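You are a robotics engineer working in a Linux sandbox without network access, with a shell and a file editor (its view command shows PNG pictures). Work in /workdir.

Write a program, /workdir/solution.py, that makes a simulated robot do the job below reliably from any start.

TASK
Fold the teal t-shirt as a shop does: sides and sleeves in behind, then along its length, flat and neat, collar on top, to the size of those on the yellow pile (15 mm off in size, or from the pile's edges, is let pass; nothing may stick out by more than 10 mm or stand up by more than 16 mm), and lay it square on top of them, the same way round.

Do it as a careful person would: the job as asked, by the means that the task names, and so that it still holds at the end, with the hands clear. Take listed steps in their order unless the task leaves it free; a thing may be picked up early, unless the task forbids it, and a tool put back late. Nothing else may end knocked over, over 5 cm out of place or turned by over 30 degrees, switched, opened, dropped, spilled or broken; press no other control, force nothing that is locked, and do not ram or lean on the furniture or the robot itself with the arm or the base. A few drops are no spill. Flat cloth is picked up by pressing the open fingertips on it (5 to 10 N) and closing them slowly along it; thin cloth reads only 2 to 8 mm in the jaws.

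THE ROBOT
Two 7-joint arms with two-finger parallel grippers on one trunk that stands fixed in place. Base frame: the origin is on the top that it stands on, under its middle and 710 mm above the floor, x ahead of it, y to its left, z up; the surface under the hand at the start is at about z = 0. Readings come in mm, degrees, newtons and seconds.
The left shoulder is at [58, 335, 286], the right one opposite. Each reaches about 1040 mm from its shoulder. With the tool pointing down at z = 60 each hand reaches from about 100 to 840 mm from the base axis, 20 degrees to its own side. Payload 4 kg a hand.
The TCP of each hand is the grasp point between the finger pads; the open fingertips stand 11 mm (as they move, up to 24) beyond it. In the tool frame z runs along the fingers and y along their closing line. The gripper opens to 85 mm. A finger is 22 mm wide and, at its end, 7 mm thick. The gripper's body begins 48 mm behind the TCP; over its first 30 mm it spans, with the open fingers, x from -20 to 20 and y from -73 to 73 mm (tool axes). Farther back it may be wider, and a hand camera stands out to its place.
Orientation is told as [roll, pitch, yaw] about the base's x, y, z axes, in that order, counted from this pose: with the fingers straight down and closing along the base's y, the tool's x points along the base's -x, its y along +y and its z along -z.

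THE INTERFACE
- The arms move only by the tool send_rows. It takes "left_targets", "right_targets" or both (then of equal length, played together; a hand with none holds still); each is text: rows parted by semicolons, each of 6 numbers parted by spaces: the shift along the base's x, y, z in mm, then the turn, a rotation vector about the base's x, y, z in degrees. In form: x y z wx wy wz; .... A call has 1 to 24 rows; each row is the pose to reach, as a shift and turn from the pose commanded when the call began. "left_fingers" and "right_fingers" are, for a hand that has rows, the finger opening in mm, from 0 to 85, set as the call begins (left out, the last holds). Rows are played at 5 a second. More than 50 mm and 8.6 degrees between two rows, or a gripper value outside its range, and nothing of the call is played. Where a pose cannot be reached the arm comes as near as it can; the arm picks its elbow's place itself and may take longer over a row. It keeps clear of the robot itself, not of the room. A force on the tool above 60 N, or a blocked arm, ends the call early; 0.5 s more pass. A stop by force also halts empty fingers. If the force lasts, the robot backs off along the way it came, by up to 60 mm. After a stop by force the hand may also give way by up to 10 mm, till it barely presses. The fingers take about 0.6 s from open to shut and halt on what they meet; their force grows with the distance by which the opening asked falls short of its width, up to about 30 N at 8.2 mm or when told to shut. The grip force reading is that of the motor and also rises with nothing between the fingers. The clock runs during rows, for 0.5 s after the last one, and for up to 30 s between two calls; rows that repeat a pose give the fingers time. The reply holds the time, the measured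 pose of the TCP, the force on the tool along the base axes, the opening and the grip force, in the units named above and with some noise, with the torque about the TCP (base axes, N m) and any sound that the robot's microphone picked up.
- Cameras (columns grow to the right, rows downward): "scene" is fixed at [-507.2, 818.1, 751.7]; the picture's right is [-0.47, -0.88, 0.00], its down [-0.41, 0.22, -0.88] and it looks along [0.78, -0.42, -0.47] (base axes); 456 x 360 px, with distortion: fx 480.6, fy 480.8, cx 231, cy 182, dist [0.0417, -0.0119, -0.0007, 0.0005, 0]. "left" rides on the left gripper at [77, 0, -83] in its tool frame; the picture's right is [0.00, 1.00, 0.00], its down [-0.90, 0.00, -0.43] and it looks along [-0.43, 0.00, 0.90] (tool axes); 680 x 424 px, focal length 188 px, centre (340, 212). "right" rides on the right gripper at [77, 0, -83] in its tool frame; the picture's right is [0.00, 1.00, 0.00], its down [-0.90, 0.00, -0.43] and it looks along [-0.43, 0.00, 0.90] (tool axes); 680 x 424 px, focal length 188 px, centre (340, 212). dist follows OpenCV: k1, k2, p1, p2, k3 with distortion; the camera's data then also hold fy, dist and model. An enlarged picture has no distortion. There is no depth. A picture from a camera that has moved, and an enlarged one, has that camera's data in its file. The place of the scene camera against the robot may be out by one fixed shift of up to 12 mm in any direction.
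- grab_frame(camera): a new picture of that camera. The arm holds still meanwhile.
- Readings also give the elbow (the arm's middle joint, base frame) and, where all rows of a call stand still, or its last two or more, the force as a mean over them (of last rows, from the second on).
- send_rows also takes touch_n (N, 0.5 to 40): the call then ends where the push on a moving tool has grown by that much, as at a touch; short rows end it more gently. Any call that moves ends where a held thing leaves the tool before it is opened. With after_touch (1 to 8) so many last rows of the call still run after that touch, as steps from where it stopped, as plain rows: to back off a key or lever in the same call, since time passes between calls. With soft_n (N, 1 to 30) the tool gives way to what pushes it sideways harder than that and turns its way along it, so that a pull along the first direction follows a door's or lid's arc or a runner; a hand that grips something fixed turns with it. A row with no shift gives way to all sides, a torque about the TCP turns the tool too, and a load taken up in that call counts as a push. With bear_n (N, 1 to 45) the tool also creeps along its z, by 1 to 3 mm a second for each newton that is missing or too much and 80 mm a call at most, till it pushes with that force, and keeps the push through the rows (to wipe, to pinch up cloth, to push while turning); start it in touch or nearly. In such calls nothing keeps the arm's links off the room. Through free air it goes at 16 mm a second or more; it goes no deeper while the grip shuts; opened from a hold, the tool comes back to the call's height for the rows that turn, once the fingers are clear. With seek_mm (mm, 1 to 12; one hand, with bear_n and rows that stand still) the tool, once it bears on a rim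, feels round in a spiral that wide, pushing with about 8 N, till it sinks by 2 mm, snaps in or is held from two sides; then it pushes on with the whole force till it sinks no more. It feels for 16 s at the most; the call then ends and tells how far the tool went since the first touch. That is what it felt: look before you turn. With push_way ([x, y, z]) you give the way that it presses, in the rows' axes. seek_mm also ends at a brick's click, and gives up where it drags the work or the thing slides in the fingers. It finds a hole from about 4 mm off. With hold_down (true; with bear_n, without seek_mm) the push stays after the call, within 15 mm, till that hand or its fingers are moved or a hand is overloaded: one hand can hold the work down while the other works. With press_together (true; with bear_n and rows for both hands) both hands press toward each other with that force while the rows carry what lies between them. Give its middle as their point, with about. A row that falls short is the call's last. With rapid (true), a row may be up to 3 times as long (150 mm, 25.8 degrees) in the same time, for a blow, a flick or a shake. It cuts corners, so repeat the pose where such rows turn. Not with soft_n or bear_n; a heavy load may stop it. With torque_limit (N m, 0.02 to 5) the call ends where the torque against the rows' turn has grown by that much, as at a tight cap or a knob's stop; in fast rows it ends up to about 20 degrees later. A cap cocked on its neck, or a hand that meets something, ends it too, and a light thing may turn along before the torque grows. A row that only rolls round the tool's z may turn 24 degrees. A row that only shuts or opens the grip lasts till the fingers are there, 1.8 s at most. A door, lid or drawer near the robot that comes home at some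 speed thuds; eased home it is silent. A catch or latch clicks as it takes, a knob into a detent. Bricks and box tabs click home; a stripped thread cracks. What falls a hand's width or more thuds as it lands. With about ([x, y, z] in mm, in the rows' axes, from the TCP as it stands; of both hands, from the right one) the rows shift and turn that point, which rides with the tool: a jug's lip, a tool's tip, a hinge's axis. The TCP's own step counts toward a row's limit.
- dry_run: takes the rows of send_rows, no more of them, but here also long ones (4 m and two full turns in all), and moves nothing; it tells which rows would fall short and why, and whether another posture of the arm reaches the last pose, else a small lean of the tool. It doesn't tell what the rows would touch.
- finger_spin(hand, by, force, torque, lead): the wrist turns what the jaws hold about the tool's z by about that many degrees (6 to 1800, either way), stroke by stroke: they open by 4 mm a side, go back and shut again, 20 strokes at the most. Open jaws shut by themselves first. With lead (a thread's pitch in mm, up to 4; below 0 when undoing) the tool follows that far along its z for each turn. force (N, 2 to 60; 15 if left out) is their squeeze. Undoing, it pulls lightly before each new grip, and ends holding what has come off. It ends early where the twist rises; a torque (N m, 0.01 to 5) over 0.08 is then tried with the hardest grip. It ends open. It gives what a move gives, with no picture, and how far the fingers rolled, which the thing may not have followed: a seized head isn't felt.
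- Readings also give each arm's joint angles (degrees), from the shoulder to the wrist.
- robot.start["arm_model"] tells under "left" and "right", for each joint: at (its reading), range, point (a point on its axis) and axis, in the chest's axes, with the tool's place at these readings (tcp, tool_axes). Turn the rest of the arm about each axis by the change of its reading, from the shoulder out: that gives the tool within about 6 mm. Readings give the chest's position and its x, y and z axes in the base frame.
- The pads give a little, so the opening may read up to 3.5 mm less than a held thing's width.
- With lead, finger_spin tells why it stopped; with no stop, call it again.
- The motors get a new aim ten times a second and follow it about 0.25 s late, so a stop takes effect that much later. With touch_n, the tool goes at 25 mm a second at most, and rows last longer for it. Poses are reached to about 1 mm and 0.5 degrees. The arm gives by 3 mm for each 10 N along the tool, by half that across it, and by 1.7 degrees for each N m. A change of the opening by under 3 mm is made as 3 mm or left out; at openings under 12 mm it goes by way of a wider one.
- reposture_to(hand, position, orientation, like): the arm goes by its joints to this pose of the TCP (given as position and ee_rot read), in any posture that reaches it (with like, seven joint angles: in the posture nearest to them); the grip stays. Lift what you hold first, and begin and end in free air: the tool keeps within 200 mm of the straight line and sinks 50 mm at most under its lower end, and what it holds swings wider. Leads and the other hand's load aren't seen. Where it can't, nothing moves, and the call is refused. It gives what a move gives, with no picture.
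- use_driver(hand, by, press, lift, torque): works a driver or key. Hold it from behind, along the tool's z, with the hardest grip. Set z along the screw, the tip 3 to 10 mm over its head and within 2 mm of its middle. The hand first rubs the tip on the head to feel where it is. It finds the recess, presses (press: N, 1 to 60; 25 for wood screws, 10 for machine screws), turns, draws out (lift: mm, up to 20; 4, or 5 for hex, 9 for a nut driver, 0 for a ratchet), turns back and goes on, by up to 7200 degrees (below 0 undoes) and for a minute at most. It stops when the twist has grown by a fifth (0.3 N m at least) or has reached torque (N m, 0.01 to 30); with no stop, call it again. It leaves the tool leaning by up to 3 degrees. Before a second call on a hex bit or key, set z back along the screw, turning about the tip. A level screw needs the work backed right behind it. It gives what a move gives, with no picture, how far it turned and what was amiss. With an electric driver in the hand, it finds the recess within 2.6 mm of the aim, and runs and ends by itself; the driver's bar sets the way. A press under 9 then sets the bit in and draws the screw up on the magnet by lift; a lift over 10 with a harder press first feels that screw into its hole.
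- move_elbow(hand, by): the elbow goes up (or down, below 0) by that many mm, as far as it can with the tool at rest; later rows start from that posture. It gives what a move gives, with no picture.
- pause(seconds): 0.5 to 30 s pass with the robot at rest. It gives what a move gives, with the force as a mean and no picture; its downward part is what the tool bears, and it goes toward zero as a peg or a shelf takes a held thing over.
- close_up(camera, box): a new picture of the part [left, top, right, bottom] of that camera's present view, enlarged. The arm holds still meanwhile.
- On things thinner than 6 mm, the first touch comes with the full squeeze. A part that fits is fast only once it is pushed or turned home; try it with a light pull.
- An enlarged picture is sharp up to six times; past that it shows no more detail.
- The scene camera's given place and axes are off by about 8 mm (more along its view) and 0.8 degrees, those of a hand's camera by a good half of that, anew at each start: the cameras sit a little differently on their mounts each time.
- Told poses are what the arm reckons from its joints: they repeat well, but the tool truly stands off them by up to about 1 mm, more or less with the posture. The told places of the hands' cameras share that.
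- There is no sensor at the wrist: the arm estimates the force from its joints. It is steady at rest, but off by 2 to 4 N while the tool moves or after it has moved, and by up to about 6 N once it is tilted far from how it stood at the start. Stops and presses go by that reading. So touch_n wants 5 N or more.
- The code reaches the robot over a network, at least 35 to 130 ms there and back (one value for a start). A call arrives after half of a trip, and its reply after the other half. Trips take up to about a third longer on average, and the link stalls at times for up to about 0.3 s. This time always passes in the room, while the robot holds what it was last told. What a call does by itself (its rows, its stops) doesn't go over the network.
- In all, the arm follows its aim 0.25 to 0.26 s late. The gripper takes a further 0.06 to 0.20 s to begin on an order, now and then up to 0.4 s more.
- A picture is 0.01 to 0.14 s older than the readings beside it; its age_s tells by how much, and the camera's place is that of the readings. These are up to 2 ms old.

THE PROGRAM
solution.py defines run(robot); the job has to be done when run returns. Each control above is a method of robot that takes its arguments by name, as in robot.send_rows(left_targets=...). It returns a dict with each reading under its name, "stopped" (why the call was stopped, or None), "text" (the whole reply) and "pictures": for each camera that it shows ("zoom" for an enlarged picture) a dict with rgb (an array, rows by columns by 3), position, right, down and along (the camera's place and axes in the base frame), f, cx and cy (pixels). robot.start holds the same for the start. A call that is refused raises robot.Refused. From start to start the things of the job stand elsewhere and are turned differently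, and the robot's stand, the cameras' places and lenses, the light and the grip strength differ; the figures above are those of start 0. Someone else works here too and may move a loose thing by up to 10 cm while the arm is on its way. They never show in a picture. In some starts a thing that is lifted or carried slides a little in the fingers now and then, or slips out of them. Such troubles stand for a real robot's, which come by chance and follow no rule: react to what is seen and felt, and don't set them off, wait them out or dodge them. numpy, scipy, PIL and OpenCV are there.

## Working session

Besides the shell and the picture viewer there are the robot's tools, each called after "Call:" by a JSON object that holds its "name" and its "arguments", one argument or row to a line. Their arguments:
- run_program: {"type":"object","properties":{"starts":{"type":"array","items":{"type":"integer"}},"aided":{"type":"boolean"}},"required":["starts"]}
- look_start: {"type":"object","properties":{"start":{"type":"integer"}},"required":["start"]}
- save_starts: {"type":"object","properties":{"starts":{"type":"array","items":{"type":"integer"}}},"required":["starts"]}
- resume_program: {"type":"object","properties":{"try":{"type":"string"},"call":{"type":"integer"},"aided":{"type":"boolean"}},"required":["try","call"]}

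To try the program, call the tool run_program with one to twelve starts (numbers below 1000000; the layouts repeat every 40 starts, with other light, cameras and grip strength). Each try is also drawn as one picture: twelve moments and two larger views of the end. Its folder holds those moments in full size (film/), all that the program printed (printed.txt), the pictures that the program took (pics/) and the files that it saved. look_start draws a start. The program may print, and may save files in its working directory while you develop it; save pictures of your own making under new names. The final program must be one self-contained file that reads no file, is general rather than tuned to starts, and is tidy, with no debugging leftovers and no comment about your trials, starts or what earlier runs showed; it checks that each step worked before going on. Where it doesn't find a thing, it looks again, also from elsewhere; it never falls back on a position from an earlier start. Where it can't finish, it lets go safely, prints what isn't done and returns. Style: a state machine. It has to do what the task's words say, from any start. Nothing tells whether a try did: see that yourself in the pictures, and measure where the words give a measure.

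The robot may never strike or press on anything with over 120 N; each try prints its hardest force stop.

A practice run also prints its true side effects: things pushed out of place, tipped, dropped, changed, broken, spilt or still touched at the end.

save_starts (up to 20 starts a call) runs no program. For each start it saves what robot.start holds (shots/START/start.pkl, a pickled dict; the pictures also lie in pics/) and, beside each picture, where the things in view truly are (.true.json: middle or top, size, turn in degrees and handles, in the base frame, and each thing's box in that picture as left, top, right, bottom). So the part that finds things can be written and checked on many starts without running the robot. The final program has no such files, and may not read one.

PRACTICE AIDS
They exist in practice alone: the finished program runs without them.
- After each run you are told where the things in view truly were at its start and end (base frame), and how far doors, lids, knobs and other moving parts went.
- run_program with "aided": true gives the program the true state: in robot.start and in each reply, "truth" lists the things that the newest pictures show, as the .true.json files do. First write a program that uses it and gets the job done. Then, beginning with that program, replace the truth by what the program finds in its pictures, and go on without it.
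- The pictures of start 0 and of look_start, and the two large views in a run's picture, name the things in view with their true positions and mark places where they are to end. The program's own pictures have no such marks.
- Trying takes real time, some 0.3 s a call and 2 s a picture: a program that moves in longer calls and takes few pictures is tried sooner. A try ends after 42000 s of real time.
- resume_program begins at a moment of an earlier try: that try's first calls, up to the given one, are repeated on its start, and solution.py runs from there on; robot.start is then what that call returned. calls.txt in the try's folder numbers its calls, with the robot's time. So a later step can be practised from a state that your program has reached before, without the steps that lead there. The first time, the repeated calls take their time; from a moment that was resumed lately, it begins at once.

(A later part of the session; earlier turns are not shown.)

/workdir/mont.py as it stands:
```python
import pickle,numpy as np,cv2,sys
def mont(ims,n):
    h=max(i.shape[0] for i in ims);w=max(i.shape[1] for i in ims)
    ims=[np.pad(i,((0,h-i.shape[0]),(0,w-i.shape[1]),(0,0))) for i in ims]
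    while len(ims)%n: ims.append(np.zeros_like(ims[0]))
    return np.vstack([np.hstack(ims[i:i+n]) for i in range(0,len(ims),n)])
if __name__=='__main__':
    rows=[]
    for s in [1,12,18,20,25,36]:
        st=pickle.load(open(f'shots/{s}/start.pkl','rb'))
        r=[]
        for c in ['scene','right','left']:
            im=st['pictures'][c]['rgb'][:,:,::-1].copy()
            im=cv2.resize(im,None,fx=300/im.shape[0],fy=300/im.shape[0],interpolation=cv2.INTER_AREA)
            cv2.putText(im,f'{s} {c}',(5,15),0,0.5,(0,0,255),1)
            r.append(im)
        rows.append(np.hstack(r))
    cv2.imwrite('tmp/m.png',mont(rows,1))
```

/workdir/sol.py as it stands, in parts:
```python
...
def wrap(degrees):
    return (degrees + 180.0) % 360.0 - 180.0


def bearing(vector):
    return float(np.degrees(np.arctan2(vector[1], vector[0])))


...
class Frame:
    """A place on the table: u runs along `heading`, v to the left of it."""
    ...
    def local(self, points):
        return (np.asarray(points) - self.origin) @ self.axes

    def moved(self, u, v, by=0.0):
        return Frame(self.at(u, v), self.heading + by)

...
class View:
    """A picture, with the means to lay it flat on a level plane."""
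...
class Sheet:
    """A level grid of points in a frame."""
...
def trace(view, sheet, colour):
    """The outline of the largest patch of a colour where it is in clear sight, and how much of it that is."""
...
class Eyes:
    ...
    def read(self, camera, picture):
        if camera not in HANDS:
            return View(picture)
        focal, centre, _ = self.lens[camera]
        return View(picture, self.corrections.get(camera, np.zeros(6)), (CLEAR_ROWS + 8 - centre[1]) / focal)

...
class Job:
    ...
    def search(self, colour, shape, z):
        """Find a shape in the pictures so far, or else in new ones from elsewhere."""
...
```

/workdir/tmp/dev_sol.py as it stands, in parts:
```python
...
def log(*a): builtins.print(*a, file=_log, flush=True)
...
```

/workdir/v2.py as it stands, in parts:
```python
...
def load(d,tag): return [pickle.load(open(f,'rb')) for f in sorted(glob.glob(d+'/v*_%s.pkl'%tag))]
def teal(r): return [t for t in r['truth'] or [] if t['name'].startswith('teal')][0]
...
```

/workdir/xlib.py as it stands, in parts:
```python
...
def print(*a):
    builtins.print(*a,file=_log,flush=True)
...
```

```bash
cd /workdir; cat > reg.py <<'E'
import sys,glob,re,ast,pickle,numpy as np,sol as S
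from v2 import load,teal
from scipy.spatial.transform import Rotation as Rot
D=[]
for b in ('034','035','038','044','045','048','050'):
  for d in sorted(glob.glob('runs/'+b+'_*')):
    try:
        T=open(d+'/log.txt').read();R=load(d,'check_packet')
        if not R or 'test:' in T or (b=='050' and d[-4:] in('3049','3090','3305')): continue
        r=R[0];pf=S.Frame(*r['pile']).moved(96,0)
        v=S.View(r['pic'],r['corr'],(230-212)/188);out,seen=S.trace(v,S.Sheet(pf,(-250,-250),(250,250),54,1),S.TEAL);P=pf.local(out)[:,:2]
        if seen<.85: continue
        side=lambda sg,u:(lambda q:q.max() if sg>0 else q.min())(P[np.abs(P[:,0]-u)<4,1])
        c=P[(P[:,0]<-80)&(np.abs(P[:,1])<55)];ang=-np.degrees(np.polyfit(c[:,1],c[:,0],1)[0])
        blk=[x for x in T.split('STATE ') if x.startswith('fold_onto_pile')][-1];L=blk.split('\n')
        strip=S.Frame(*ast.literal_eval(re.search(r'shirt (\(.*?\)) pile',blk)[1]))
        calls=[]
        for i,l in enumerate(L):
            if l.startswith(('rows','shut')):
                h={}
                for k in (1,2):
                    m=re.match(r'\s+(\w+) (\[.*?\]) (\[.*?\]) F (\[.*?\]) op (\S+)',L[i+k]);h[m[1]]=(np.array(eval(m[2])),Rot.from_euler('xyz',eval(m[3]),degrees=True).as_matrix()@S.TOOL_DOWN,float(m[5]),np.array(eval(m[4])))
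                calls.append((l[:4],h))
        k=max(i for i,c in enumerate(calls) if c[0]=='shut');e=min(i for i in range(k,len(calls)) if calls[i][1]['left'][2]>20)-1
        def desc(h,fr):
            o=[]
            for hand in S.HANDS:
                p,A,op,F=h[hand];z=A[:,2]@fr.axes;tip=fr.local(p+24*A[:,2]);y=A[:,1]@fr.axes
                o.append([*tip,np.degrees(np.arcsin(z[0])),np.degrees(np.arcsin(z[1])),op,S.wrap(2*S.bearing(y))/2])
            o=np.array(o);return o[np.argsort(-o[:,1])]   # left grip (v>0) first: tip u v z, finger's way along u, along v, jaws, closing line
        pin,end=desc(calls[k][1],strip),desc(calls[e][1],pf)
        t=teal(r) if r['truth'] else None
        C=pf.local(np.array([*t['own_corners'],t['neck']])) if t else np.full((5,3),np.nan)
        D.append(dict(run=d[5:],ang=ang,cc=(side(1,-70)+side(-1,-70))/2,cs=(side(1,60)+side(-1,60))/2,L=P[:,1].max()-90,R=-P[:,1].min()-90,pin=pin,end=end,C=C,dh=S.wrap(pf.heading-strip.heading),w0=side(1,-70)-side(-1,-70)))
    except Exception as ex: print(d,repr(ex))
pickle.dump(D,open('tmp/reg.pkl','wb'));print(len(D))
np.set_printoptions(suppress=True,linewidth=200,precision=0)
for x in D: print(x['run'][:3],x['run'][-4:],'ang%5.1f cc%5.1f cs%5.1f R%4.0f L%4.0f dh%4.0f'%(x['ang'],x['cc'],x['cs'],x['R'],x['L'],x['dh']),'| pin du%5.1f lean'%(x['pin'][0,0]-x['pin'][1,0]),x['pin'][:,4],'| end du%5.1f dz%5.1f roll'%(x['end'][0,0]-x['end'][1,0],x['end'][0,2]-x['end'][1,2]),x['end'][:,3],'lean',x['end'][:,4],'jaws',x['end'][:,5].round(1).tolist())
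E
python reg.py
```

```text
runs/045_start2221 FileNotFoundError(2, 'No such file or directory')
77
034 1080 ang -1.9 cc  1.5 cs -2.0 R   5 L   2 dh -21 | pin du  0.7 lean [ 1. 38.] | end du -6.6 dz -8.9 roll [  2. -12.] lean [ 1. 45.] jaws [7.7, 6.4]
034 1086 ang -1.7 cc  1.5 cs -5.0 R   8 L  -2 dh  16 | pin du -1.0 lean [ 0. 30.] | end du  3.2 dz -5.3 roll [-3.  7.] lean [-0. 36.] jaws [8.4, 6.8]
034 1091 ang -0.8 cc  4.0 cs -5.0 R   4 L  -5 dh  11 | pin du  1.0 lean [-10.  15.] | end du  1.3 dz -0.9 roll [-3.  1.] lean [-9. 17.] jaws [6.3, 6.7]
034 1092 ang -0.1 cc  1.5 cs  1.5 R  -1 L   1 dh  10 | pin du -2.3 lean [-8. 17.] | end du  3.0 dz -2.5 roll [-7.  2.] lean [-6. 19.] jaws [7.1, 6.8]
034 1095 ang -1.5 cc  1.0 cs -7.5 R   5 L  -7 dh  18 | pin du  0.8 lean [-4. 22.] | end du  5.1 dz -1.3 roll [-6. 10.] lean [-5. 25.] jaws [6.8, 7.2]
034 1099 ang  0.4 cc  1.5 cs  3.0 R  -3 L   3 dh   7 | pin du -1.6 lean [-16.   9.] | end du  3.6 dz  1.4 roll [-7.  4.] lean [-15.  11.] jaws [6.8, 6.8]
034 1100 ang -3.2 cc -3.5 cs-10.5 R   4 L -18 dh   1 | pin du  2.4 lean [-14.  30.] | end du -2.9 dz -4.3 roll [ -4. -13.] lean [-13.  36.] jaws [6.3, 6.9]
034 1103 ang -2.9 cc  3.5 cs  0.0 R  -5 L  -5 dh  -6 | pin du -2.1 lean [-16.  11.] | end du-10.2 dz -6.5 roll [ -1. -37.] lean [-18.  11.] jaws [8.4, 6.8]
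034 1104 ang -0.5 cc  2.5 cs -2.0 R   0 L  -5 dh  -7 | pin du  0.7 lean [-1. 33.] | end du  1.1 dz -7.1 roll [1. 1.] lean [-1. 40.] jaws [6.9, 7.1]
034 1111 ang -6.5 cc  1.0 cs -9.0 R   6 L -10 dh  27 | pin du -1.2 lean [-7. 21.] | end du  5.2 dz -2.7 roll [-12.   7.] lean [-8. 26.] jaws [6.8, 6.5]
034 1113 ang -1.6 cc  3.5 cs  0.5 R   8 L  10 dh  22 | pin du -0.0 lean [-6. 28.] | end du  1.8 dz -5.2 roll [-2.  5.] lean [-6. 34.] jaws [7.2, 6.4]
034 1117 ang -0.9 cc  3.5 cs -4.0 R   4 L  -4 dh  19 | pin du  3.4 lean [-18.   7.] | end du -1.7 dz  1.0 roll [ 5. -5.] lean [-15.   9.] jaws [7.2, 7.2]
035 1123 ang -0.1 cc  3.0 cs -2.0 R   3 L  -1 dh  -3 | pin du  0.1 lean [ 0. 45.] | end du -1.5 dz -8.4 roll [ 3. -3.] lean [-1. 55.] jaws [7.2, 8.1]
035 1126 ang -0.6 cc  6.5 cs  0.5 R   3 L   3 dh  15 | pin du -1.0 lean [-3. 32.] | end du  1.7 dz -5.3 roll [-1.  6.] lean [-1. 37.] jaws [7.1, 6.5]
035 1127 ang -0.4 cc  1.0 cs -0.5 R  -1 L  -1 dh  -0 | pin du  0.6 lean [-1. 27.] | end du -0.4 dz -4.9 roll [-1. -1.] lean [-1. 34.] jaws [6.8, 6.5]
035 1132 ang -0.9 cc  2.5 cs  4.0 R  -3 L   7 dh  11 | pin du  2.7 lean [-16.   9.] | end du -0.0 dz -0.4 roll [-1. -3.] lean [-14.  11.] jaws [8.0, 7.2]
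035 1135 ang  0.5 cc  3.5 cs -1.5 R   0 L  -4 dh  19 | pin du  0.1 lean [-2. 23.] | end du  0.8 dz -4.9 roll [-6. 10.] lean [-3. 27.] jaws [7.5, 6.8]
035 1139 ang -0.6 cc  4.5 cs -1.0 R  -2 L  -3 dh   7 | pin du  3.1 lean [-9. 16.] | end du  5.9 dz  0.8 roll [-22.   0.] lean [-8. 17.] jaws [7.2, 7.6]
035 1140 ang -0.5 cc  3.0 cs -5.5 R   5 L  -5 dh   2 | pin du -1.2 lean [-5. 26.] | end du -2.1 dz -3.2 roll [  3. -10.] lean [-6. 22.] jaws [7.5, 7.2]
035 1143 ang -0.7 cc -3.5 cs -5.5 R   8 L  -2 dh  -5 | pin du -2.1 lean [-15.  11.] | end du-11.2 dz -6.5 roll [ -3. -37.] lean [-17.  12.] jaws [7.9, 6.8]
035 1149 ang  1.4 cc  0.5 cs -7.0 R   3 L -11 dh -31 | pin du  3.0 lean [-12.  14.] | end du  1.1 dz -1.1 roll [-2.  1.] lean [-11.  14.] jaws [6.8, 6.8]
035 1151 ang -6.0 cc  1.5 cs-11.5 R  10 L -11 dh  24 | pin du -0.1 lean [-6. 23.] | end du  2.3 dz -2.3 roll [-12.   7.] lean [-6. 26.] jaws [7.2, 7.2]
035 1153 ang -1.0 cc -1.0 cs -4.0 R   1 L  -5 dh  21 | pin du  0.9 lean [-3. 29.] | end du  0.6 dz -4.1 roll [-2.  6.] lean [-4. 35.] jaws [8.5, 8.2]
035 1180 ang  0.7 cc  5.5 cs  1.0 R  -1 L   1 dh   3 | pin du -3.1 lean [-8. 42.] | end du -5.6 dz -9.8 roll [  8. -12.] lean [-9. 51.] jaws [6.4, 7.2]
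038 2081 ang -2.4 cc  1.0 cs -9.5 R  -2 L -17 dh -21 | pin du  2.5 lean [-21.  22.] | end du -3.2 dz -1.4 roll [ 4. -7.] lean [-22.  22.] jaws [6.9, 8.0]
038 2085 ang  1.8 cc  7.5 cs  4.5 R  -8 L   1 dh -23 | pin du  2.0 lean [-17.  26.] | end du -2.4 dz -1.7 roll [ -1. -13.] lean [-17.  27.] jaws [7.2, 6.7]
038 2089 ang  1.1 cc  5.5 cs  6.0 R  -8 L   5 dh -19 | pin du  0.4 lean [-16.  26.] | end du -2.5 dz -3.0 roll [ 6. -6.] lean [-16.  30.] jaws [7.2, 7.2]
038 2092 ang  0.8 cc  6.5 cs  7.0 R -14 L  -1 dh  10 | pin du -1.7 lean [-15.  27.] | end du  0.9 dz -1.6 roll [-13.  -3.] lean [-12.  29.] jaws [6.8, 7.6]
038 2098 ang  1.6 cc  1.5 cs  9.5 R -15 L   2 dh  24 | pin du  2.4 lean [-16.  26.] | end du  0.7 dz -2.0 roll [-14.   1.] lean [-12.  32.] jaws [8.2, 6.3]
038 2107 ang  1.3 cc  4.5 cs  5.5 R -13 L  -2 dh  -4 | pin du  2.2 lean [-9. 34.] | end du -1.3 dz -4.9 roll [-2. -2.] lean [-9. 39.] jaws [6.7, 7.8]
038 2121 ang -0.9 cc  5.0 cs  0.0 R   2 L   2 dh -23 | pin du  2.6 lean [-18.  17.] | end du -4.8 dz -1.4 roll [  0. -13.] lean [-18.  18.] jaws [7.7, 7.7]
038 2125 ang  0.3 cc  4.0 cs  2.5 R  -9 L  -4 dh -22 | pin du -0.7 lean [-11.  23.] | end du -4.9 dz -4.5 roll [ -0. -13.] lean [-12.  25.] jaws [6.8, 7.1]
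038 2129 ang -1.8 cc  2.0 cs  0.0 R   3 L   2 dh -20 | pin du  1.3 lean [-9. 25.] | end du -3.0 dz -3.7 roll [ 2. -6.] lean [-10.  28.] jaws [7.7, 6.7]
038 2132 ang  3.5 cc  1.5 cs -4.5 R  11 L   3 dh  12 | pin du -2.8 lean [-13.  21.] | end du  0.8 dz -0.6 roll [-15.  -2.] lean [-10.  23.] jaws [7.2, 7.2]
038 2138 ang  0.1 cc  6.0 cs  2.5 R  -4 L   1 dh  26 | pin du  4.2 lean [-12.  22.] | end du  0.3 dz -1.6 roll [-12.   0.] lean [-7. 28.] jaws [8.0, 6.8]
038 2147 ang  1.8 cc  3.5 cs -0.0 R  -1 L  -2 dh  -5 | pin du  2.9 lean [-5. 30.] | end du -2.1 dz -5.5 roll [-2. -1.] lean [-6. 36.] jaws [6.8, 5.7]
044 2160 ang -0.1 cc  1.5 cs  2.0 R   2 L   6 dh -20 | pin du -0.4 lean [-14.  44.] | end du -4.7 dz -7.6 roll [  4. -13.] lean [-13.  51.] jaws [6.4, 7.2]
044 2161 ang  2.6 cc  3.5 cs  3.0 R  -4 L   2 dh -21 | pin du -0.5 lean [-18.  24.] | end du -1.0 dz -1.7 roll [ 1. -6.] lean [-19.  24.] jaws [7.2, 7.2]
044 2162 ang  3.3 cc  0.0 cs  6.5 R  -3 L  12 dh  -2 | pin du -1.4 lean [-11.  31.] | end du -5.4 dz -7.1 roll [ -5. -17.] lean [-11.  36.] jaws [6.4, 7.6]
044 2163 ang  2.0 cc  4.0 cs -2.0 R  -7 L -10 dh   2 | pin du  0.5 lean [-8. 51.] | end du -0.4 dz -7.6 roll [ 0. -2.] lean [-8. 61.] jaws [7.3, 7.5]
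044 2168 ang  2.9 cc  1.5 cs  5.5 R -10 L  -1 dh   8 | pin du -0.2 lean [-21.  21.] | end du  2.9 dz  2.2 roll [-17.  -2.] lean [-22.  22.] jaws [7.5, 7.5]
044 2172 ang  3.6 cc  0.5 cs  1.5 R   3 L   6 dh   9 | pin du -2.3 lean [-11.  31.] | end du -0.3 dz -3.9 roll [-10.   1.] lean [-10.  32.] jaws [7.2, 7.6]
044 2173 ang -1.0 cc  3.5 cs  4.0 R  -8 L  -1 dh  -5 | pin du  2.4 lean [-22.  37.] | end du -8.3 dz -7.4 roll [  6. -20.] lean [-20.  38.] jaws [7.3, 6.6]
044 2181 ang 10.7 cc -2.5 cs 14.0 R  -5 L  18 dh  13 | pin du  1.0 lean [-39.   4.] | end du  0.8 dz  2.8 roll [-8. -1.] lean [-27.  13.] jaws [8.1, 6.0]
044 2182 ang -0.2 cc  2.5 cs -3.5 R  16 L   7 dh -36 | pin du -0.3 lean [-13.  29.] | end du -9.6 dz -8.6 roll [ -0. -32.] lean [-15.  30.] jaws [6.0, 6.4]
044 2187 ang -0.3 cc  1.5 cs -7.0 R   9 L  -6 dh  -4 | pin du  1.6 lean [-9. 34.] | end du -1.8 dz -5.4 roll [ 3. -3.] lean [-8. 38.] jaws [7.4, 7.0]
044 2198 ang  2.0 cc -2.5 cs  8.5 R  -5 L  11 dh -32 | pin du -2.1 lean [-31.  28.] | end du-11.6 dz -7.9 roll [ -2. -34.] lean [-30.  28.] jaws [6.4, 7.1]
044 2199 ang -3.2 cc  5.5 cs -7.5 R   3 L  -5 dh -21 | pin du  0.5 lean [-6. 51.] | end du -6.2 dz-12.0 roll [  2. -10.] lean [-4. 64.] jaws [7.6, 8.0]
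045 2200 ang -0.5 cc  1.0 cs  3.0 R  -8 L  -2 dh -21 | pin du  1.7 lean [-3. 41.] | end du -4.7 dz-10.7 roll [  3. -13.] lean [-2. 49.] jaws [7.6, 7.3]
045 2201 ang  0.5 cc  2.5 cs  0.0 R  -9 L  -9 dh -24 | pin du  1.6 lean [-17.  23.] | end du -3.0 dz -1.1 roll [ 1. -8.] lean [-18.  23.] jaws [7.9, 7.2]
045 2202 ang -0.2 cc  2.0 cs -3.5 R   1 L  -7 dh  -3 | pin du -0.7 lean [-10.  31.] | end du -5.2 dz -6.5 roll [  2. -17.] lean [-10.  34.] jaws [7.8, 6.8]
045 2203 ang  0.7 cc  1.0 cs  1.0 R  -7 L  -4 dh  -3 | pin du  0.0 lean [-5. 51.] | end du -1.6 dz -7.8 roll [-2. -2.] lean [-6. 60.] jaws [8.4, 7.3]
045 2208 ang  1.4 cc  5.5 cs -3.0 R  -3 L  -7 dh   9 | pin du  1.2 lean [-21.  20.] | end du  2.9 dz  3.3 roll [-18.  -7.] lean [-20.  21.] jaws [7.1, 7.1]
045 2212 ang  2.4 cc  2.0 cs  4.0 R  -1 L   7 dh  11 | pin du -2.4 lean [-18.  23.] | end du  1.0 dz -1.0 roll [-15.  -3.] lean [-13.  25.] jaws [7.6, 6.5]
045 2213 ang  0.4 cc  1.0 cs  3.5 R   3 L  10 dh  -2 | pin du  0.4 lean [-22.  35.] | end du -8.0 dz -5.8 roll [  6. -20.] lean [-20.  36.] jaws [6.8, 7.3]
045 2222 ang  1.7 cc  1.0 cs  4.5 R  -8 L   0 dh -35 | pin du -0.3 lean [-28.  30.] | end du-10.0 dz -6.1 roll [  3. -29.] lean [-27.  27.] jaws [7.2, 6.8]
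045 2227 ang -0.8 cc  6.5 cs  0.5 R  -5 L  -4 dh  -6 | pin du  0.4 lean [-8. 33.] | end du -0.9 dz -5.0 roll [ 3. -2.] lean [-8. 38.] jaws [6.3, 7.1]
045 2238 ang -1.3 cc -1.0 cs -1.0 R  -1 L  -2 dh -33 | pin du -1.2 lean [-30.  28.] | end du-11.1 dz -4.7 roll [  1. -34.] lean [-27.  26.] jaws [7.6, 6.9]
045 2261 ang  1.0 cc -0.5 cs  1.0 R  -6 L  -3 dh  11 | pin du  1.0 lean [-28.  14.] | end du  0.5 dz  1.9 roll [-10.  -1.] lean [-26.  17.] jaws [7.9, 6.8]
048 2321 ang  1.3 cc  3.5 cs  7.5 R  -4 L  11 dh -24 | pin du -0.4 lean [-18.  19.] | end du -2.3 dz -0.3 roll [ -1. -11.] lean [-19.  20.] jaws [8.9, 7.2]
048 2328 ang  1.2 cc  4.5 cs -2.5 R   7 L   2 dh   8 | pin du -1.2 lean [-16.  19.] | end du  3.1 dz  2.9 roll [-19.  -0.] lean [-17.  19.] jaws [6.7, 6.7]
048 2330 ang  1.0 cc -1.5 cs -4.5 R   9 L   0 dh   4 | pin du -0.1 lean [-15.  21.] | end du -0.5 dz -0.3 roll [-6. -0.] lean [-16.  22.] jaws [8.0, 5.9]
048 2362 ang  2.0 cc  5.0 cs  4.5 R  -4 L   3 dh  -5 | pin du  0.3 lean [-16.  34.] | end du -4.6 dz -4.8 roll [  1. -13.] lean [-16.  37.] jaws [7.2, 7.2]
048 2369 ang  1.9 cc  2.5 cs  6.0 R  -9 L   2 dh -20 | pin du  2.1 lean [-11.  24.] | end du -1.1 dz -2.6 roll [ 1. -6.] lean [-10.  28.] jaws [7.3, 7.3]
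048 2372 ang  4.2 cc  0.5 cs  7.0 R  -3 L  11 dh  10 | pin du  0.2 lean [-13.  23.] | end du  0.3 dz -2.6 roll [-9.  1.] lean [-10.  26.] jaws [7.6, 7.2]
048 2405 ang -4.1 cc  3.5 cs -8.5 R  10 L  -8 dh -23 | pin du -2.1 lean [-12.  24.] | end du -3.4 dz -3.3 roll [ -0. -12.] lean [-12.  26.] jaws [7.6, 6.8]
048 2418 ang  1.2 cc  1.5 cs -1.5 R   3 L   1 dh  23 | pin du  2.0 lean [-11.  24.] | end du  0.4 dz -1.7 roll [-11.  -1.] lean [-8. 27.] jaws [7.9, 7.9]
048 2427 ang  0.5 cc  1.0 cs -3.5 R   4 L  -3 dh  -5 | pin du -0.4 lean [-5. 31.] | end du -2.3 dz -6.6 roll [ 2. -1.] lean [-6. 37.] jaws [8.3, 6.4]
048 2451 ang  0.1 cc  0.0 cs -1.5 R  -4 L  -7 dh  10 | pin du  3.5 lean [-14.  22.] | end du -1.4 dz -2.3 roll [-5. -4.] lean [-14.  23.] jaws [8.4, 8.0]
048 2459 ang  1.6 cc  0.5 cs -5.0 R   8 L  -2 dh   5 | pin du  5.7 lean [-11.  25.] | end du  5.6 dz  1.4 roll [-23.   1.] lean [-10.  26.] jaws [8.4, 7.2]
048 2465 ang -0.0 cc  1.5 cs  1.0 R  -4 L  -2 dh   8 | pin du  5.0 lean [-14.  21.] | end du  1.0 dz -2.2 roll [-10.   2.] lean [-12.  23.] jaws [6.9, 6.9]
050 2881 ang  1.8 cc -1.0 cs -6.5 R   9 L  -5 dh -23 | pin du  2.4 lean [-18.  17.] | end du -2.6 dz  0.1 roll [ -1. -10.] lean [-19.  18.] jaws [7.1, 7.1]
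050 2922 ang -2.5 cc  4.5 cs -6.0 R   6 L  -7 dh  -3 | pin du  2.5 lean [-8. 30.] | end du -7.3 dz -7.9 roll [  2. -18.] lean [-7. 34.] jaws [7.6, 5.9]
050 2965 ang  1.4 cc  3.5 cs -0.5 R  -1 L  -2 dh -22 | pin du  2.2 lean [-13.  23.] | end du -2.8 dz -2.9 roll [ -1. -13.] lean [-13.  25.] jaws [7.6, 7.2]
050 3008 ang  2.4 cc  1.5 cs -1.5 R  -4 L  -6 dh   9 | pin du  1.4 lean [-18.  18.] | end du  3.4 dz  1.7 roll [-18.  -1.] lean [-19.  19.] jaws [7.3, 6.8]
050 3131 ang  0.8 cc  2.0 cs  4.0 R  -6 L   2 dh  12 | pin du  4.6 lean [-15.  22.] | end du -0.7 dz -1.9 roll [-3.  1.] lean [-15.  24.] jaws [7.3, 6.8]
050 3347 ang -4.6 cc  3.0 cs -5.0 R   8 L  -2 dh -34 | pin du  3.3 lean [-15.  20.] | end du -7.9 dz -6.6 roll [  1. -25.] lean [-15.  21.] jaws [6.6, 7.4]
```

```bash
cd /workdir; cat > reg2.py <<'E'
import pickle,numpy as np,itertools
D=pickle.load(open('tmp/reg.pkl','rb'))
D=[x for x in D if x['run'][:3]>='035']
def feats(x):
    p,e=x['pin'],x['end'];sp=p[0,1]-p[1,1];b=x['run'][:3]
    turn=lambda q:-np.degrees((q[0,0]-q[1,0])/(q[0,1]-q[1,1]))
    lt={'035':0,'038':1.5}.get(b,1.0);gt={'035':0,'038':.7,'044':0,'045':0,'050':1.5}.get(b,(-1.5,1.5)[int(x['run'][-4:])//40%2])
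    return dict(pin_turn=turn(p),pin_res=turn(p)+gt,gt=gt,lt=lt,end_turn=turn(e),rollL=e[0,3],rollR=e[1,3],drolls=(e[0,3]-e[1,3])*72/sp,leanL=e[0,4],leanR=e[1,4],leansum=e[0,4]+e[1,4],dlean=(e[:,4]-p[:,4]).sum(),
        dleanL=e[0,4]-p[0,4],dleanR=e[1,4]-p[1,4],dz=e[0,2]-e[1,2],djaw=e[0,5]-e[1,5],dh=x['dh'],pin_v=p[:,1].mean(),pin_u=p[:,0].mean(),end_v=e[:,1].mean(),span=sp,pdz=p[0,2]-p[1,2],pjaw=p[0,5]-p[1,5],
        twL=e[0,6]-p[0,6],twR=e[1,6]-p[1,6],dspan=e[0,1]-e[1,1]-sp)
F=[feats(x) for x in D];K=list(F[0]);X=np.array([[f[k] for k in K] for f in F])
Y=dict(ang=[x['ang'] for x in D],cs=[x['cs'] for x in D],cc=[x['cc'] for x in D],axis=[x['cs']-x['cc'] for x in D],dwid=[x['L']+x['R'] for x in D],neck=[x['C'][4,1] for x in D],hem=[x['C'][0,1] for x in D])
def loo(A,y):
    A=np.c_[A,np.ones(len(A))];H=A@np.linalg.pinv(A);return np.sqrt(np.mean(((y-H@y)/(1-np.diag(H)))**2)),np.linalg.pinv(A)@y
print(len(D),{k:round(s,1) for k,s in zip(K,X.std(0))})
for name,y in Y.items():
    y=np.array(y);ok=np.isfinite(y);y=y[ok];Z=X[ok];ch=[];print(name,'mean %.1f sd %.2f'%(y.mean(),y.std()),sorted(((round(np.corrcoef(Z[:,i],y)[0,1],2),K[i]) for i in range(len(K))),key=lambda t:-abs(t[0]))[:6])
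    for _ in range(4):
        s,i=min((loo(Z[:,ch+[i]],y)[0],i) for i in range(len(K)) if i not in ch);ch.append(i);print('    %.2f'%s,dict(zip([K[j] for j in ch],loo(Z[:,ch],y)[1].round(2))))
E
python reg2.py | sed 's/np.float64//g'
```

```text
65 {'pin_turn': (1.6), 'pin_res': (1.4), 'gt': (0.8), 'lt': (0.5), 'end_turn': (3.5), 'rollL': (7.4), 'rollR': (10.2), 'drolls': (17.0), 'leanL': (6.9), 'leanR': (11.5), 'leansum': (16.1), 'dlean': (4.2), 'dleanL': (2.0), 'dleanR': (3.2), 'dz': (3.4), 'djaw': (0.8), 'dh': (16.9), 'pin_v': (1.2), 'pin_u': (0.7), 'end_v': (0.8), 'span': (13.5), 'pdz': (2.3), 'pjaw': (1.0), 'twL': (1.1), 'twR': (1.0), 'dspan': (1.5)}
ang mean 0.6 sd 2.26 [((0.4), 'dleanL'), ((0.38), 'pdz'), ((0.36), 'dz'), ((-0.31), 'leanL'), ((-0.3), 'rollL'), ((-0.28), 'drolls')]
    2.20 {'dz': (0.23)}
    2.12 {'dz': (0.25), 'span': (-0.05)}
    2.05 {'dz': (0.29), 'span': (-0.05), 'pin_res': (0.43)}
    2.01 {'dz': (0.41), 'span': (-0.05), 'pin_res': (0.53), 'dleanR': (0.25)}
cs mean 0.1 sd 5.01 [((0.43), 'dleanL'), ((-0.35), 'span'), ((-0.31), 'leanL'), ((0.3), 'lt'), ((0.3), 'pdz'), ((0.29), 'dlean')]
    4.64 {'dleanL': (1.08)}
    4.48 {'dleanL': (0.95), 'span': (-0.1)}
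    4.49 {'dleanL': (0.94), 'span': (-0.07), 'leanL': (-0.13)}
    4.48 {'dleanL': (0.46), 'span': (-0.05), 'leanL': (-0.24), 'dlean': (0.33)}
cc mean 2.3 sd 2.36 [((-0.37), 'pdz'), ((0.32), 'leansum'), ((0.31), 'leanL'), ((0.28), 'end_v'), ((0.26), 'leanR'), ((-0.24), 'djaw')]
    2.26 {'pdz': (-0.39)}
    2.20 {'pdz': (-0.62), 'dz': (0.23)}
    2.19 {'pdz': (-0.65), 'dz': (0.23), 'lt': (1.05)}
    2.11 {'pdz': (-0.59), 'dz': (0.2), 'lt': (1.62), 'end_v': (0.98)}
axis mean -2.2 sd 5.44 [((0.45), 'dleanL'), ((0.44), 'pdz'), ((-0.42), 'leanL'), ((-0.32), 'span'), ((-0.27), 'leansum'), ((0.24), 'dlean')]
    5.07 {'dleanL': (1.22)}
    4.64 {'dleanL': (1.1), 'leanL': (-0.3)}
    4.59 {'dleanL': (1.13), 'leanL': (-0.32), 'pin_u': (1.06)}
    4.62 {'dleanL': (1.13), 'leanL': (-0.31), 'pin_u': (1.0), 'pin_res': (0.45)}
dwid mean -1.5 sd 8.63 [((0.33), 'pin_turn'), ((0.25), 'pin_res'), ((-0.22), 'gt'), ((-0.22), 'twL'), ((-0.21), 'pin_u'), ((-0.2), 'rollR')]
    8.42 {'pin_turn': (1.75)}
    8.22 {'pin_turn': (1.92), 'pin_u': (-2.97)}
    8.13 {'pin_turn': (1.98), 'pin_u': (-3.43), 'end_v': (-2.47)}
    7.98 {'pin_turn': (1.97), 'pin_u': (-2.83), 'end_v': (-3.93), 'span': (0.17)}
neck mean 3.8 sd 6.40 [((0.46), 'gt'), ((0.39), 'dleanL'), ((0.38), 'twL'), ((0.38), 'twR'), ((0.3), 'pdz'), ((-0.24), 'leanL')]
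    5.83 {'gt': (4.04)}
    5.62 {'gt': (4.13), 'pdz': (0.88)}
    5.42 {'gt': (4.01), 'pdz': (1.03), 'dlean': (0.37)}
    5.24 {'gt': (4.13), 'pdz': (1.32), 'dlean': (0.41), 'rollL': (0.21)}
hem mean 35.8 sd 14.21 [((0.4), 'dleanL'), ((0.37), 'pdz'), ((0.34), 'pjaw'), ((0.29), 'djaw'), ((0.28), 'dlean'), ((0.25), 'pin_turn')]
    14.13 {'pdz': (2.24)}
    13.36 {'pdz': (3.81), 'dleanR': (1.98)}
    12.89 {'pdz': (3.89), 'dleanR': (2.07), 'pin_turn': (2.47)}
    12.79 {'pdz': (3.19), 'dleanR': (1.79), 'pin_turn': (2.84), 'pjaw': (3.15)}
```

```bash
cd /workdir; grep -n "def resume_job" -A22 src/dev*.py | head -60; tail -8 runs/052_start3475/calls.txt; ls runs/052_start3475/pics | tail -8; tail -5 runs/052_start3472/calls.txt; tail -4 runs/051_start3436/calls.txt
```

```text
src/dev3.py:9:def resume_job(robot, run_dir):
src/dev3.py-10-    if True:
src/dev3.py-11-        first = pickle.load(open('/workdir/shots/%d/start.pkl' % (START % 40), 'rb'))
src/dev3.py-12-        class R: pass
src/dev3.py-13-        r0 = R(); r0.start = first; r0.Refused = robot.Refused
src/dev3.py-14-        spy = Spy(r0); job = Job(spy); spy.r = robot; spy.note(robot.start)
src/dev3.py-15-        spy.last = job.rig.reading = robot.pause(seconds=0.5); job.rig.aim = {h: job.rig.pose(h) for h in HANDS}
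src/dev3.py-16-    last = [pickle.load(open(f, 'rb')) for f in sorted(glob.glob('/workdir/runs/%s/v*.pkl' % run_dir))][-1]
src/dev3.py-17-    job.eyes.corrections[last['hand']] = last['corr']
src/dev3.py-18-    job.pile, job.shirt = Frame(*last['pile']), Frame(*last['shirt'])
src/dev3.py-19-    job.known['shirt'] = job.shirt.at(*SHIRT.T), 130
src/dev3.py-20-    job.known['pile'] = corners(job.pile.moved(95, 0), (-95, -95), (95, 95), 0), 150
src/dev3.py-21-    instrument(job, spy)
src/dev3.py-22-    return job, spy
src/dev3.py-23-def zoom(job, view, cam, points):
src/dev3.py-24-    px = view.project(points)[0]; size = view.rgb.shape[1::-1]
src/dev3.py-25-    job.rig.robot.close_up(cam, [int(x) for x in (*np.maximum(px.min(0) - 10, 0), *np.minimum(px.max(0) + 10, size))])
src/dev3.py-26-def snap(job, tag, frame, z=PILE_TOP + 15, length=200, stereo=False):
src/dev3.py-27-    job.rig.robot.tag = tag; log('SNAP', tag)
src/dev3.py-28-    pts = corners(frame, (-25, -120), (length + 25, 120), z)
src/dev3.py-29-    view, hand, _ = job.look(pts, hands=list(job.eyes.corrections)[:1]); zoom(job, view, hand, pts)
src/dev3.py-30-    if stereo:
src/dev3.py-31-        job.rig.shift([hand], view.axes[:, 0] * [-70, -70, 0]); zoom(job, job.eyes.take(hand), hand, pts)
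--
src/dev5.py:9:def resume_job(robot, run_dir):
src/dev5.py-10-    first = pickle.load(open('/workdir/shots/%d/start.pkl' % (START % 40), 'rb'))
src/dev5.py-11-    class R: pass
src/dev5.py-12-    r0 = R(); r0.start = first; r0.Refused = robot.Refused
src/dev5.py-13-    spy = Spy(r0); job = Job(spy); spy.r = robot; spy.note(robot.start)
src/dev5.py-14-    spy.last = job.rig.reading = robot.pause(seconds=0.5); job.rig.aim = {h: job.rig.pose(h) for h in HANDS}
src/dev5.py-15-    recs = [pickle.load(open(f, 'rb')) for f in sorted(glob.glob('/workdir/runs/%s/v*.pkl' % run_dir))]
src/dev5.py-16-    for r in recs:
src/dev5.py-17-        if np.any(r['corr']): job.eyes.corrections[r['hand']] = r['corr']
src/dev5.py-18-    job.pile, job.shirt = Frame(*recs[-1]['pile']), Frame(*recs[-1]['shirt'])
src/dev5.py-19-    job.known['shirt'] = job.shirt.at(*SHIRT.T), 130
src/dev5.py-20-    job.known['pile'] = job.pile.box(PILE_LOW, PILE_HIGH), 150
src/dev5.py-21-    line = [l for l in open('/workdir/runs/%s/log.txt' % run_dir) if l.startswith('plan fold_onto') and 'left' in l and 'right' in l][-1]
src/dev5.py-22-    job.style, job.numbers = ast.literal_eval(line[line.index('{'):line.index('}') + 1]), np.array(ast.literal_eval(line[line.rindex('['):]), float)
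src/dev5.py-23-    instrument(job, spy)
src/dev5.py-24-    return job, spy
src/dev5.py-25-def scene(job, tag, point, size=170):
src/dev5.py-26-    spy = job.rig.robot; spy.tag = tag
src/dev5.py-27-    px = job.views[[k for k in spy.start['pictures']].index('scene')].project(point + size * np.array(list(itertools.product((-.8, .8), (-.8, .8), (-.6, .6)))))[0] if not hasattr(job, 'sv') else None
src/dev5.py-28-    v = View(spy.r.grab_frame(camera='scene')['pictures']['scene']) if not hasattr(job, 'sview') else job.sview
src/dev5.py-29-    job.sview = v; px = v.project(point + size * np.array(list(itertools.product((-.8, .8), (-.8, .8), (-.6, .6)))))[0]
src/dev5.py-30-    r = spy.close_up('scene', [int(x) for x in (*np.maximum(px.min(0), 0), *np.minimum(px.max(0), v.rgb.shape[1::-1]))])
src/dev5.py-31-    t = [t for t in r.get('truth', []) if t['name'].startswith('teal')]
85 222.0 s send_rows
86 222.8 s send_rows
87 224.0 s send_rows
88 225.4 s send_rows
89 226.4 s send_rows
90 229.5 s reposture_to
91 237.0 s reposture_to
92 237.1 s grab_frame
063_right.json
063_right.png
072_left.json
072_left.png
073_right.json
073_right.png
113_right.json
113_right.png
87 219.3 s send_rows
88 220.3 s send_rows
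89 222.6 s reposture_to
90 227.5 s reposture_to
91 227.6 s grab_frame
92 221.2 s send_rows
93 224.7 s reposture_to
94 228.1 s reposture_to
95 228.2 s grab_frame
```

```bash
cd /workdir; ls; ls src; wc -l solution.py; cmp solution.py tmp/solution_051.py && echo same; cat build.sh; cat fin.py
```

```text
__pycache__
an.py
an2.py
an3.py
an4.py
an5.py
big.py
build.sh
e1.py
e2.py
e3.py
e4.py
e5.py
e6.py
ed.py
ev.py
exps
fin.py
fin2.py
hc.py
hm.py
hm4.py
hue.py
jw.py
kin.py
lay.py
log.txt
lv.py
mall.sh
mk.sh
mock0.py
mock1.py
mock2.py
mont.py
msum.py
npt.py
om.py
opt.py
ortho.py
ov.py
pe.py
pics
pilev.py
pm.py
pv.py
q.py
q2.py
reg.py
reg2.py
rep.py
rep2.py
ring.py
rolls.py
rp.py
runs
sc.py
sel.py
shots
sm.sh
sol.py
solution.py
sp.py
src
src_011
src_016
src_020
src_021
src_026
src_028
src_035
src_036
src_038
src_045
src_046
src_049
src_051
st.py
start0
su.py
sv.py
sw.py
t.py
tips.py
tk.py
tmp
tp.py
tp2.py
tq.py
tr.py
ts.py
tv.py
v2.py
vw.py
wid.py
x1.py
x2.py
x3.py
xlib.py
a_geometry.py
b_arms.py
c_plan.py
d_rig.py
dev1.py
dev10.py
dev11.py
dev2.py
dev3.py
dev4.py
dev5.py
dev6.py
dev7.py
dev8.py
dev9.py
devbase.py
e_eyes.py
e_see.py
f_folds.py
g_job.py
1272 solution.py
same
#!/bin/bash
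# build.sh LAST...  -> solution.py
cd /workdir/src; cat a_geometry.py b_arms.py c_plan.py d_rig.py e_see.py e_eyes.py f_folds.py "$@" > ../solution.py
# fin.py run-glob...   independent end measurement for clean runs: calibrate the hand camera on the TRUE flat shirt, then rectify the last picture in the TRUE pile frame
import sys,glob,json,cv2,numpy as np,os
from scipy import optimize
import sol as S
from mont import mont
import lay
ROWS=[]
ENDS={3473:(178,645,-65),3463:(-81,149,-42),3424:(420,655,-90),3431:(172,587,-59),3406:(183,660,-68),3415:(254,557,-57),3417:(281,639,-83),3420:(-58,190,-33),2500:(-58,190,-33),2503:(-81,149,-42),2504:(419,656,-90),2511:(173,587,-59),2513:(177,643,-66),2486:(182,660,-67),2495:(255,554,-55),2487:(266,656,-85),2497:(282,639,-83),2483:(232,642,-87),2300:(-58,190,-33),2303:(-81,149,-42),2304:(420,657,-89),2311:(171,587,-58),2313:(176,643,-64),2286:(181,660,-67),2295:(256,557,-56),2287:(264,656,-87),2297:(282,640,-83),2060:(-58,190,-33),2063:(-81,149,-42),2064:(418,655,-89),2071:(172,586,-59),2073:(180,642,-65),2046:(182,659,-67),2055:(255,556,-57)}
def load(f):
    p=json.load(open(f[:-4]+'.json'));p['rgb']=cv2.imread(f)[:,:,::-1];return p
def measure(d,piles={}):
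    n=int(d.split('start')[-1]);o,a,pc,b=lay.layout(n);shirt=S.Frame(o,a)
    if n in ENDS: pc=np.array([*ENDS[n][:2],0]); b=ENDS[n][2]+90
    fs=sorted(f for f in glob.glob(d+'/pics/*.png') if 'scene' not in f);hand='left' if 'left' in fs[-1] else 'right'
    sl=(S.CLEAR_ROWS+8-212)/188
    sight=[]
    for f in fs:
        if hand not in f or os.path.basename(f).startswith('000'): continue
        v=S.View(load(f),clear_slope=sl);out,seen=S.trace(v,S.Sheet(shirt,(-130,-370),(530,370),3,1.5),S.TEAL)
        if len(out)>200 and seen>0.8 and np.mean(np.abs(S.distances(shirt.local(out),S.SHIRT))<14)>0.85: sight.append((v,out))
    rays=[(out[::3]-v.eye)@v.axes for v,out in sight]
    def mis(x):
        e=[x/[3,3,3,.3,.3,.3]]
        for (v,out),own in zip(sight,rays):
            eye,ax=v.corrected(x);w=own@ax.T;P=eye+w*(3-eye[2])/w[:,2:]
            e.append(.4*S.distances(shirt.local(P),S.SHIRT))
        return np.concatenate(e)
    corr=optimize.least_squares(mis,np.full(6,.01),loss='soft_l1').x
    v=S.View(load(fs[-1]),corr,sl);pile=S.Frame(pc,b)
    sh=S.Sheet(pile,(-140,-135),(140,135),54,0.7);px,_=v.project(sh.points)
    im=cv2.remap(np.ascontiguousarray(load(fs[-1])['rgb'][:,:,::-1]),px.astype('f4'),None,cv2.INTER_CUBIC)[::-1,::-1].copy()
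    cv2.rectangle(im,(int(45/.7),int(40.5/.7)),(int(225/.7),int(239.5/.7)),(0,0,255),1)
    out,seen=S.trace(v,S.Sheet(pile,(-250,-250),(250,250),54,1),S.TEAL);P=pile.local(out)[:,:2]
    lo=np.array([-99.5,-90])-P.min(0);hi=P.max(0)-[99.5,90]
    w=[np.ptp(P[np.abs(P[:,0]-u)<4,1]) for u in (-70,-30,10,50,75)]
    print(n,'views',len(sight),'crease %+.0f collar %+.0f right %+.0f left %+.0f | dlen %+.0f dwid %+.0f'%(lo[0],hi[0],lo[1],hi[1],lo[0]+hi[0],lo[1]+hi[1]),'widths',np.round(w),'|',open(d+'/printed.txt').read().strip()[-32:])
    def side(sg,u): q=P[np.abs(P[:,0]-u)<4,1]; return q.max() if sg>0 else q.min()
    c=P[(P[:,0]<-80)&(np.abs(P[:,1])<55)];ang=-np.degrees(np.polyfit(c[:,1],c[:,0],1)[0])
    (cx,cy),(w1,w2),th=cv2.minAreaRect(P.astype('f4'));th=(th+45)%90-45
    ROWS.append([n,len(sight),lo[0],hi[0],lo[1],hi[1],side(-1,-70),side(1,-70),side(-1,60),side(1,60),ang,th])
    cv2.putText(im,str(n),(5,15),0,.5,(0,0,255),1);return im
if __name__=='__main__':
    ims=[measure(d) for g in sys.argv[1:] for d in sorted(glob.glob('runs/'+g))]
    cv2.imwrite('tmp/m.png',mont(ims,4))
    R=np.array([r for r in ROWS if r[1]]);np.set_printoptions(suppress=True,linewidth=160,precision=1)
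    print('n views crease collar right left | R,L at crease | R,L at shoulder | crease angle, rect angle');print(R);print(R.mean(0)[2:]);print(R.std(0)[2:])
```

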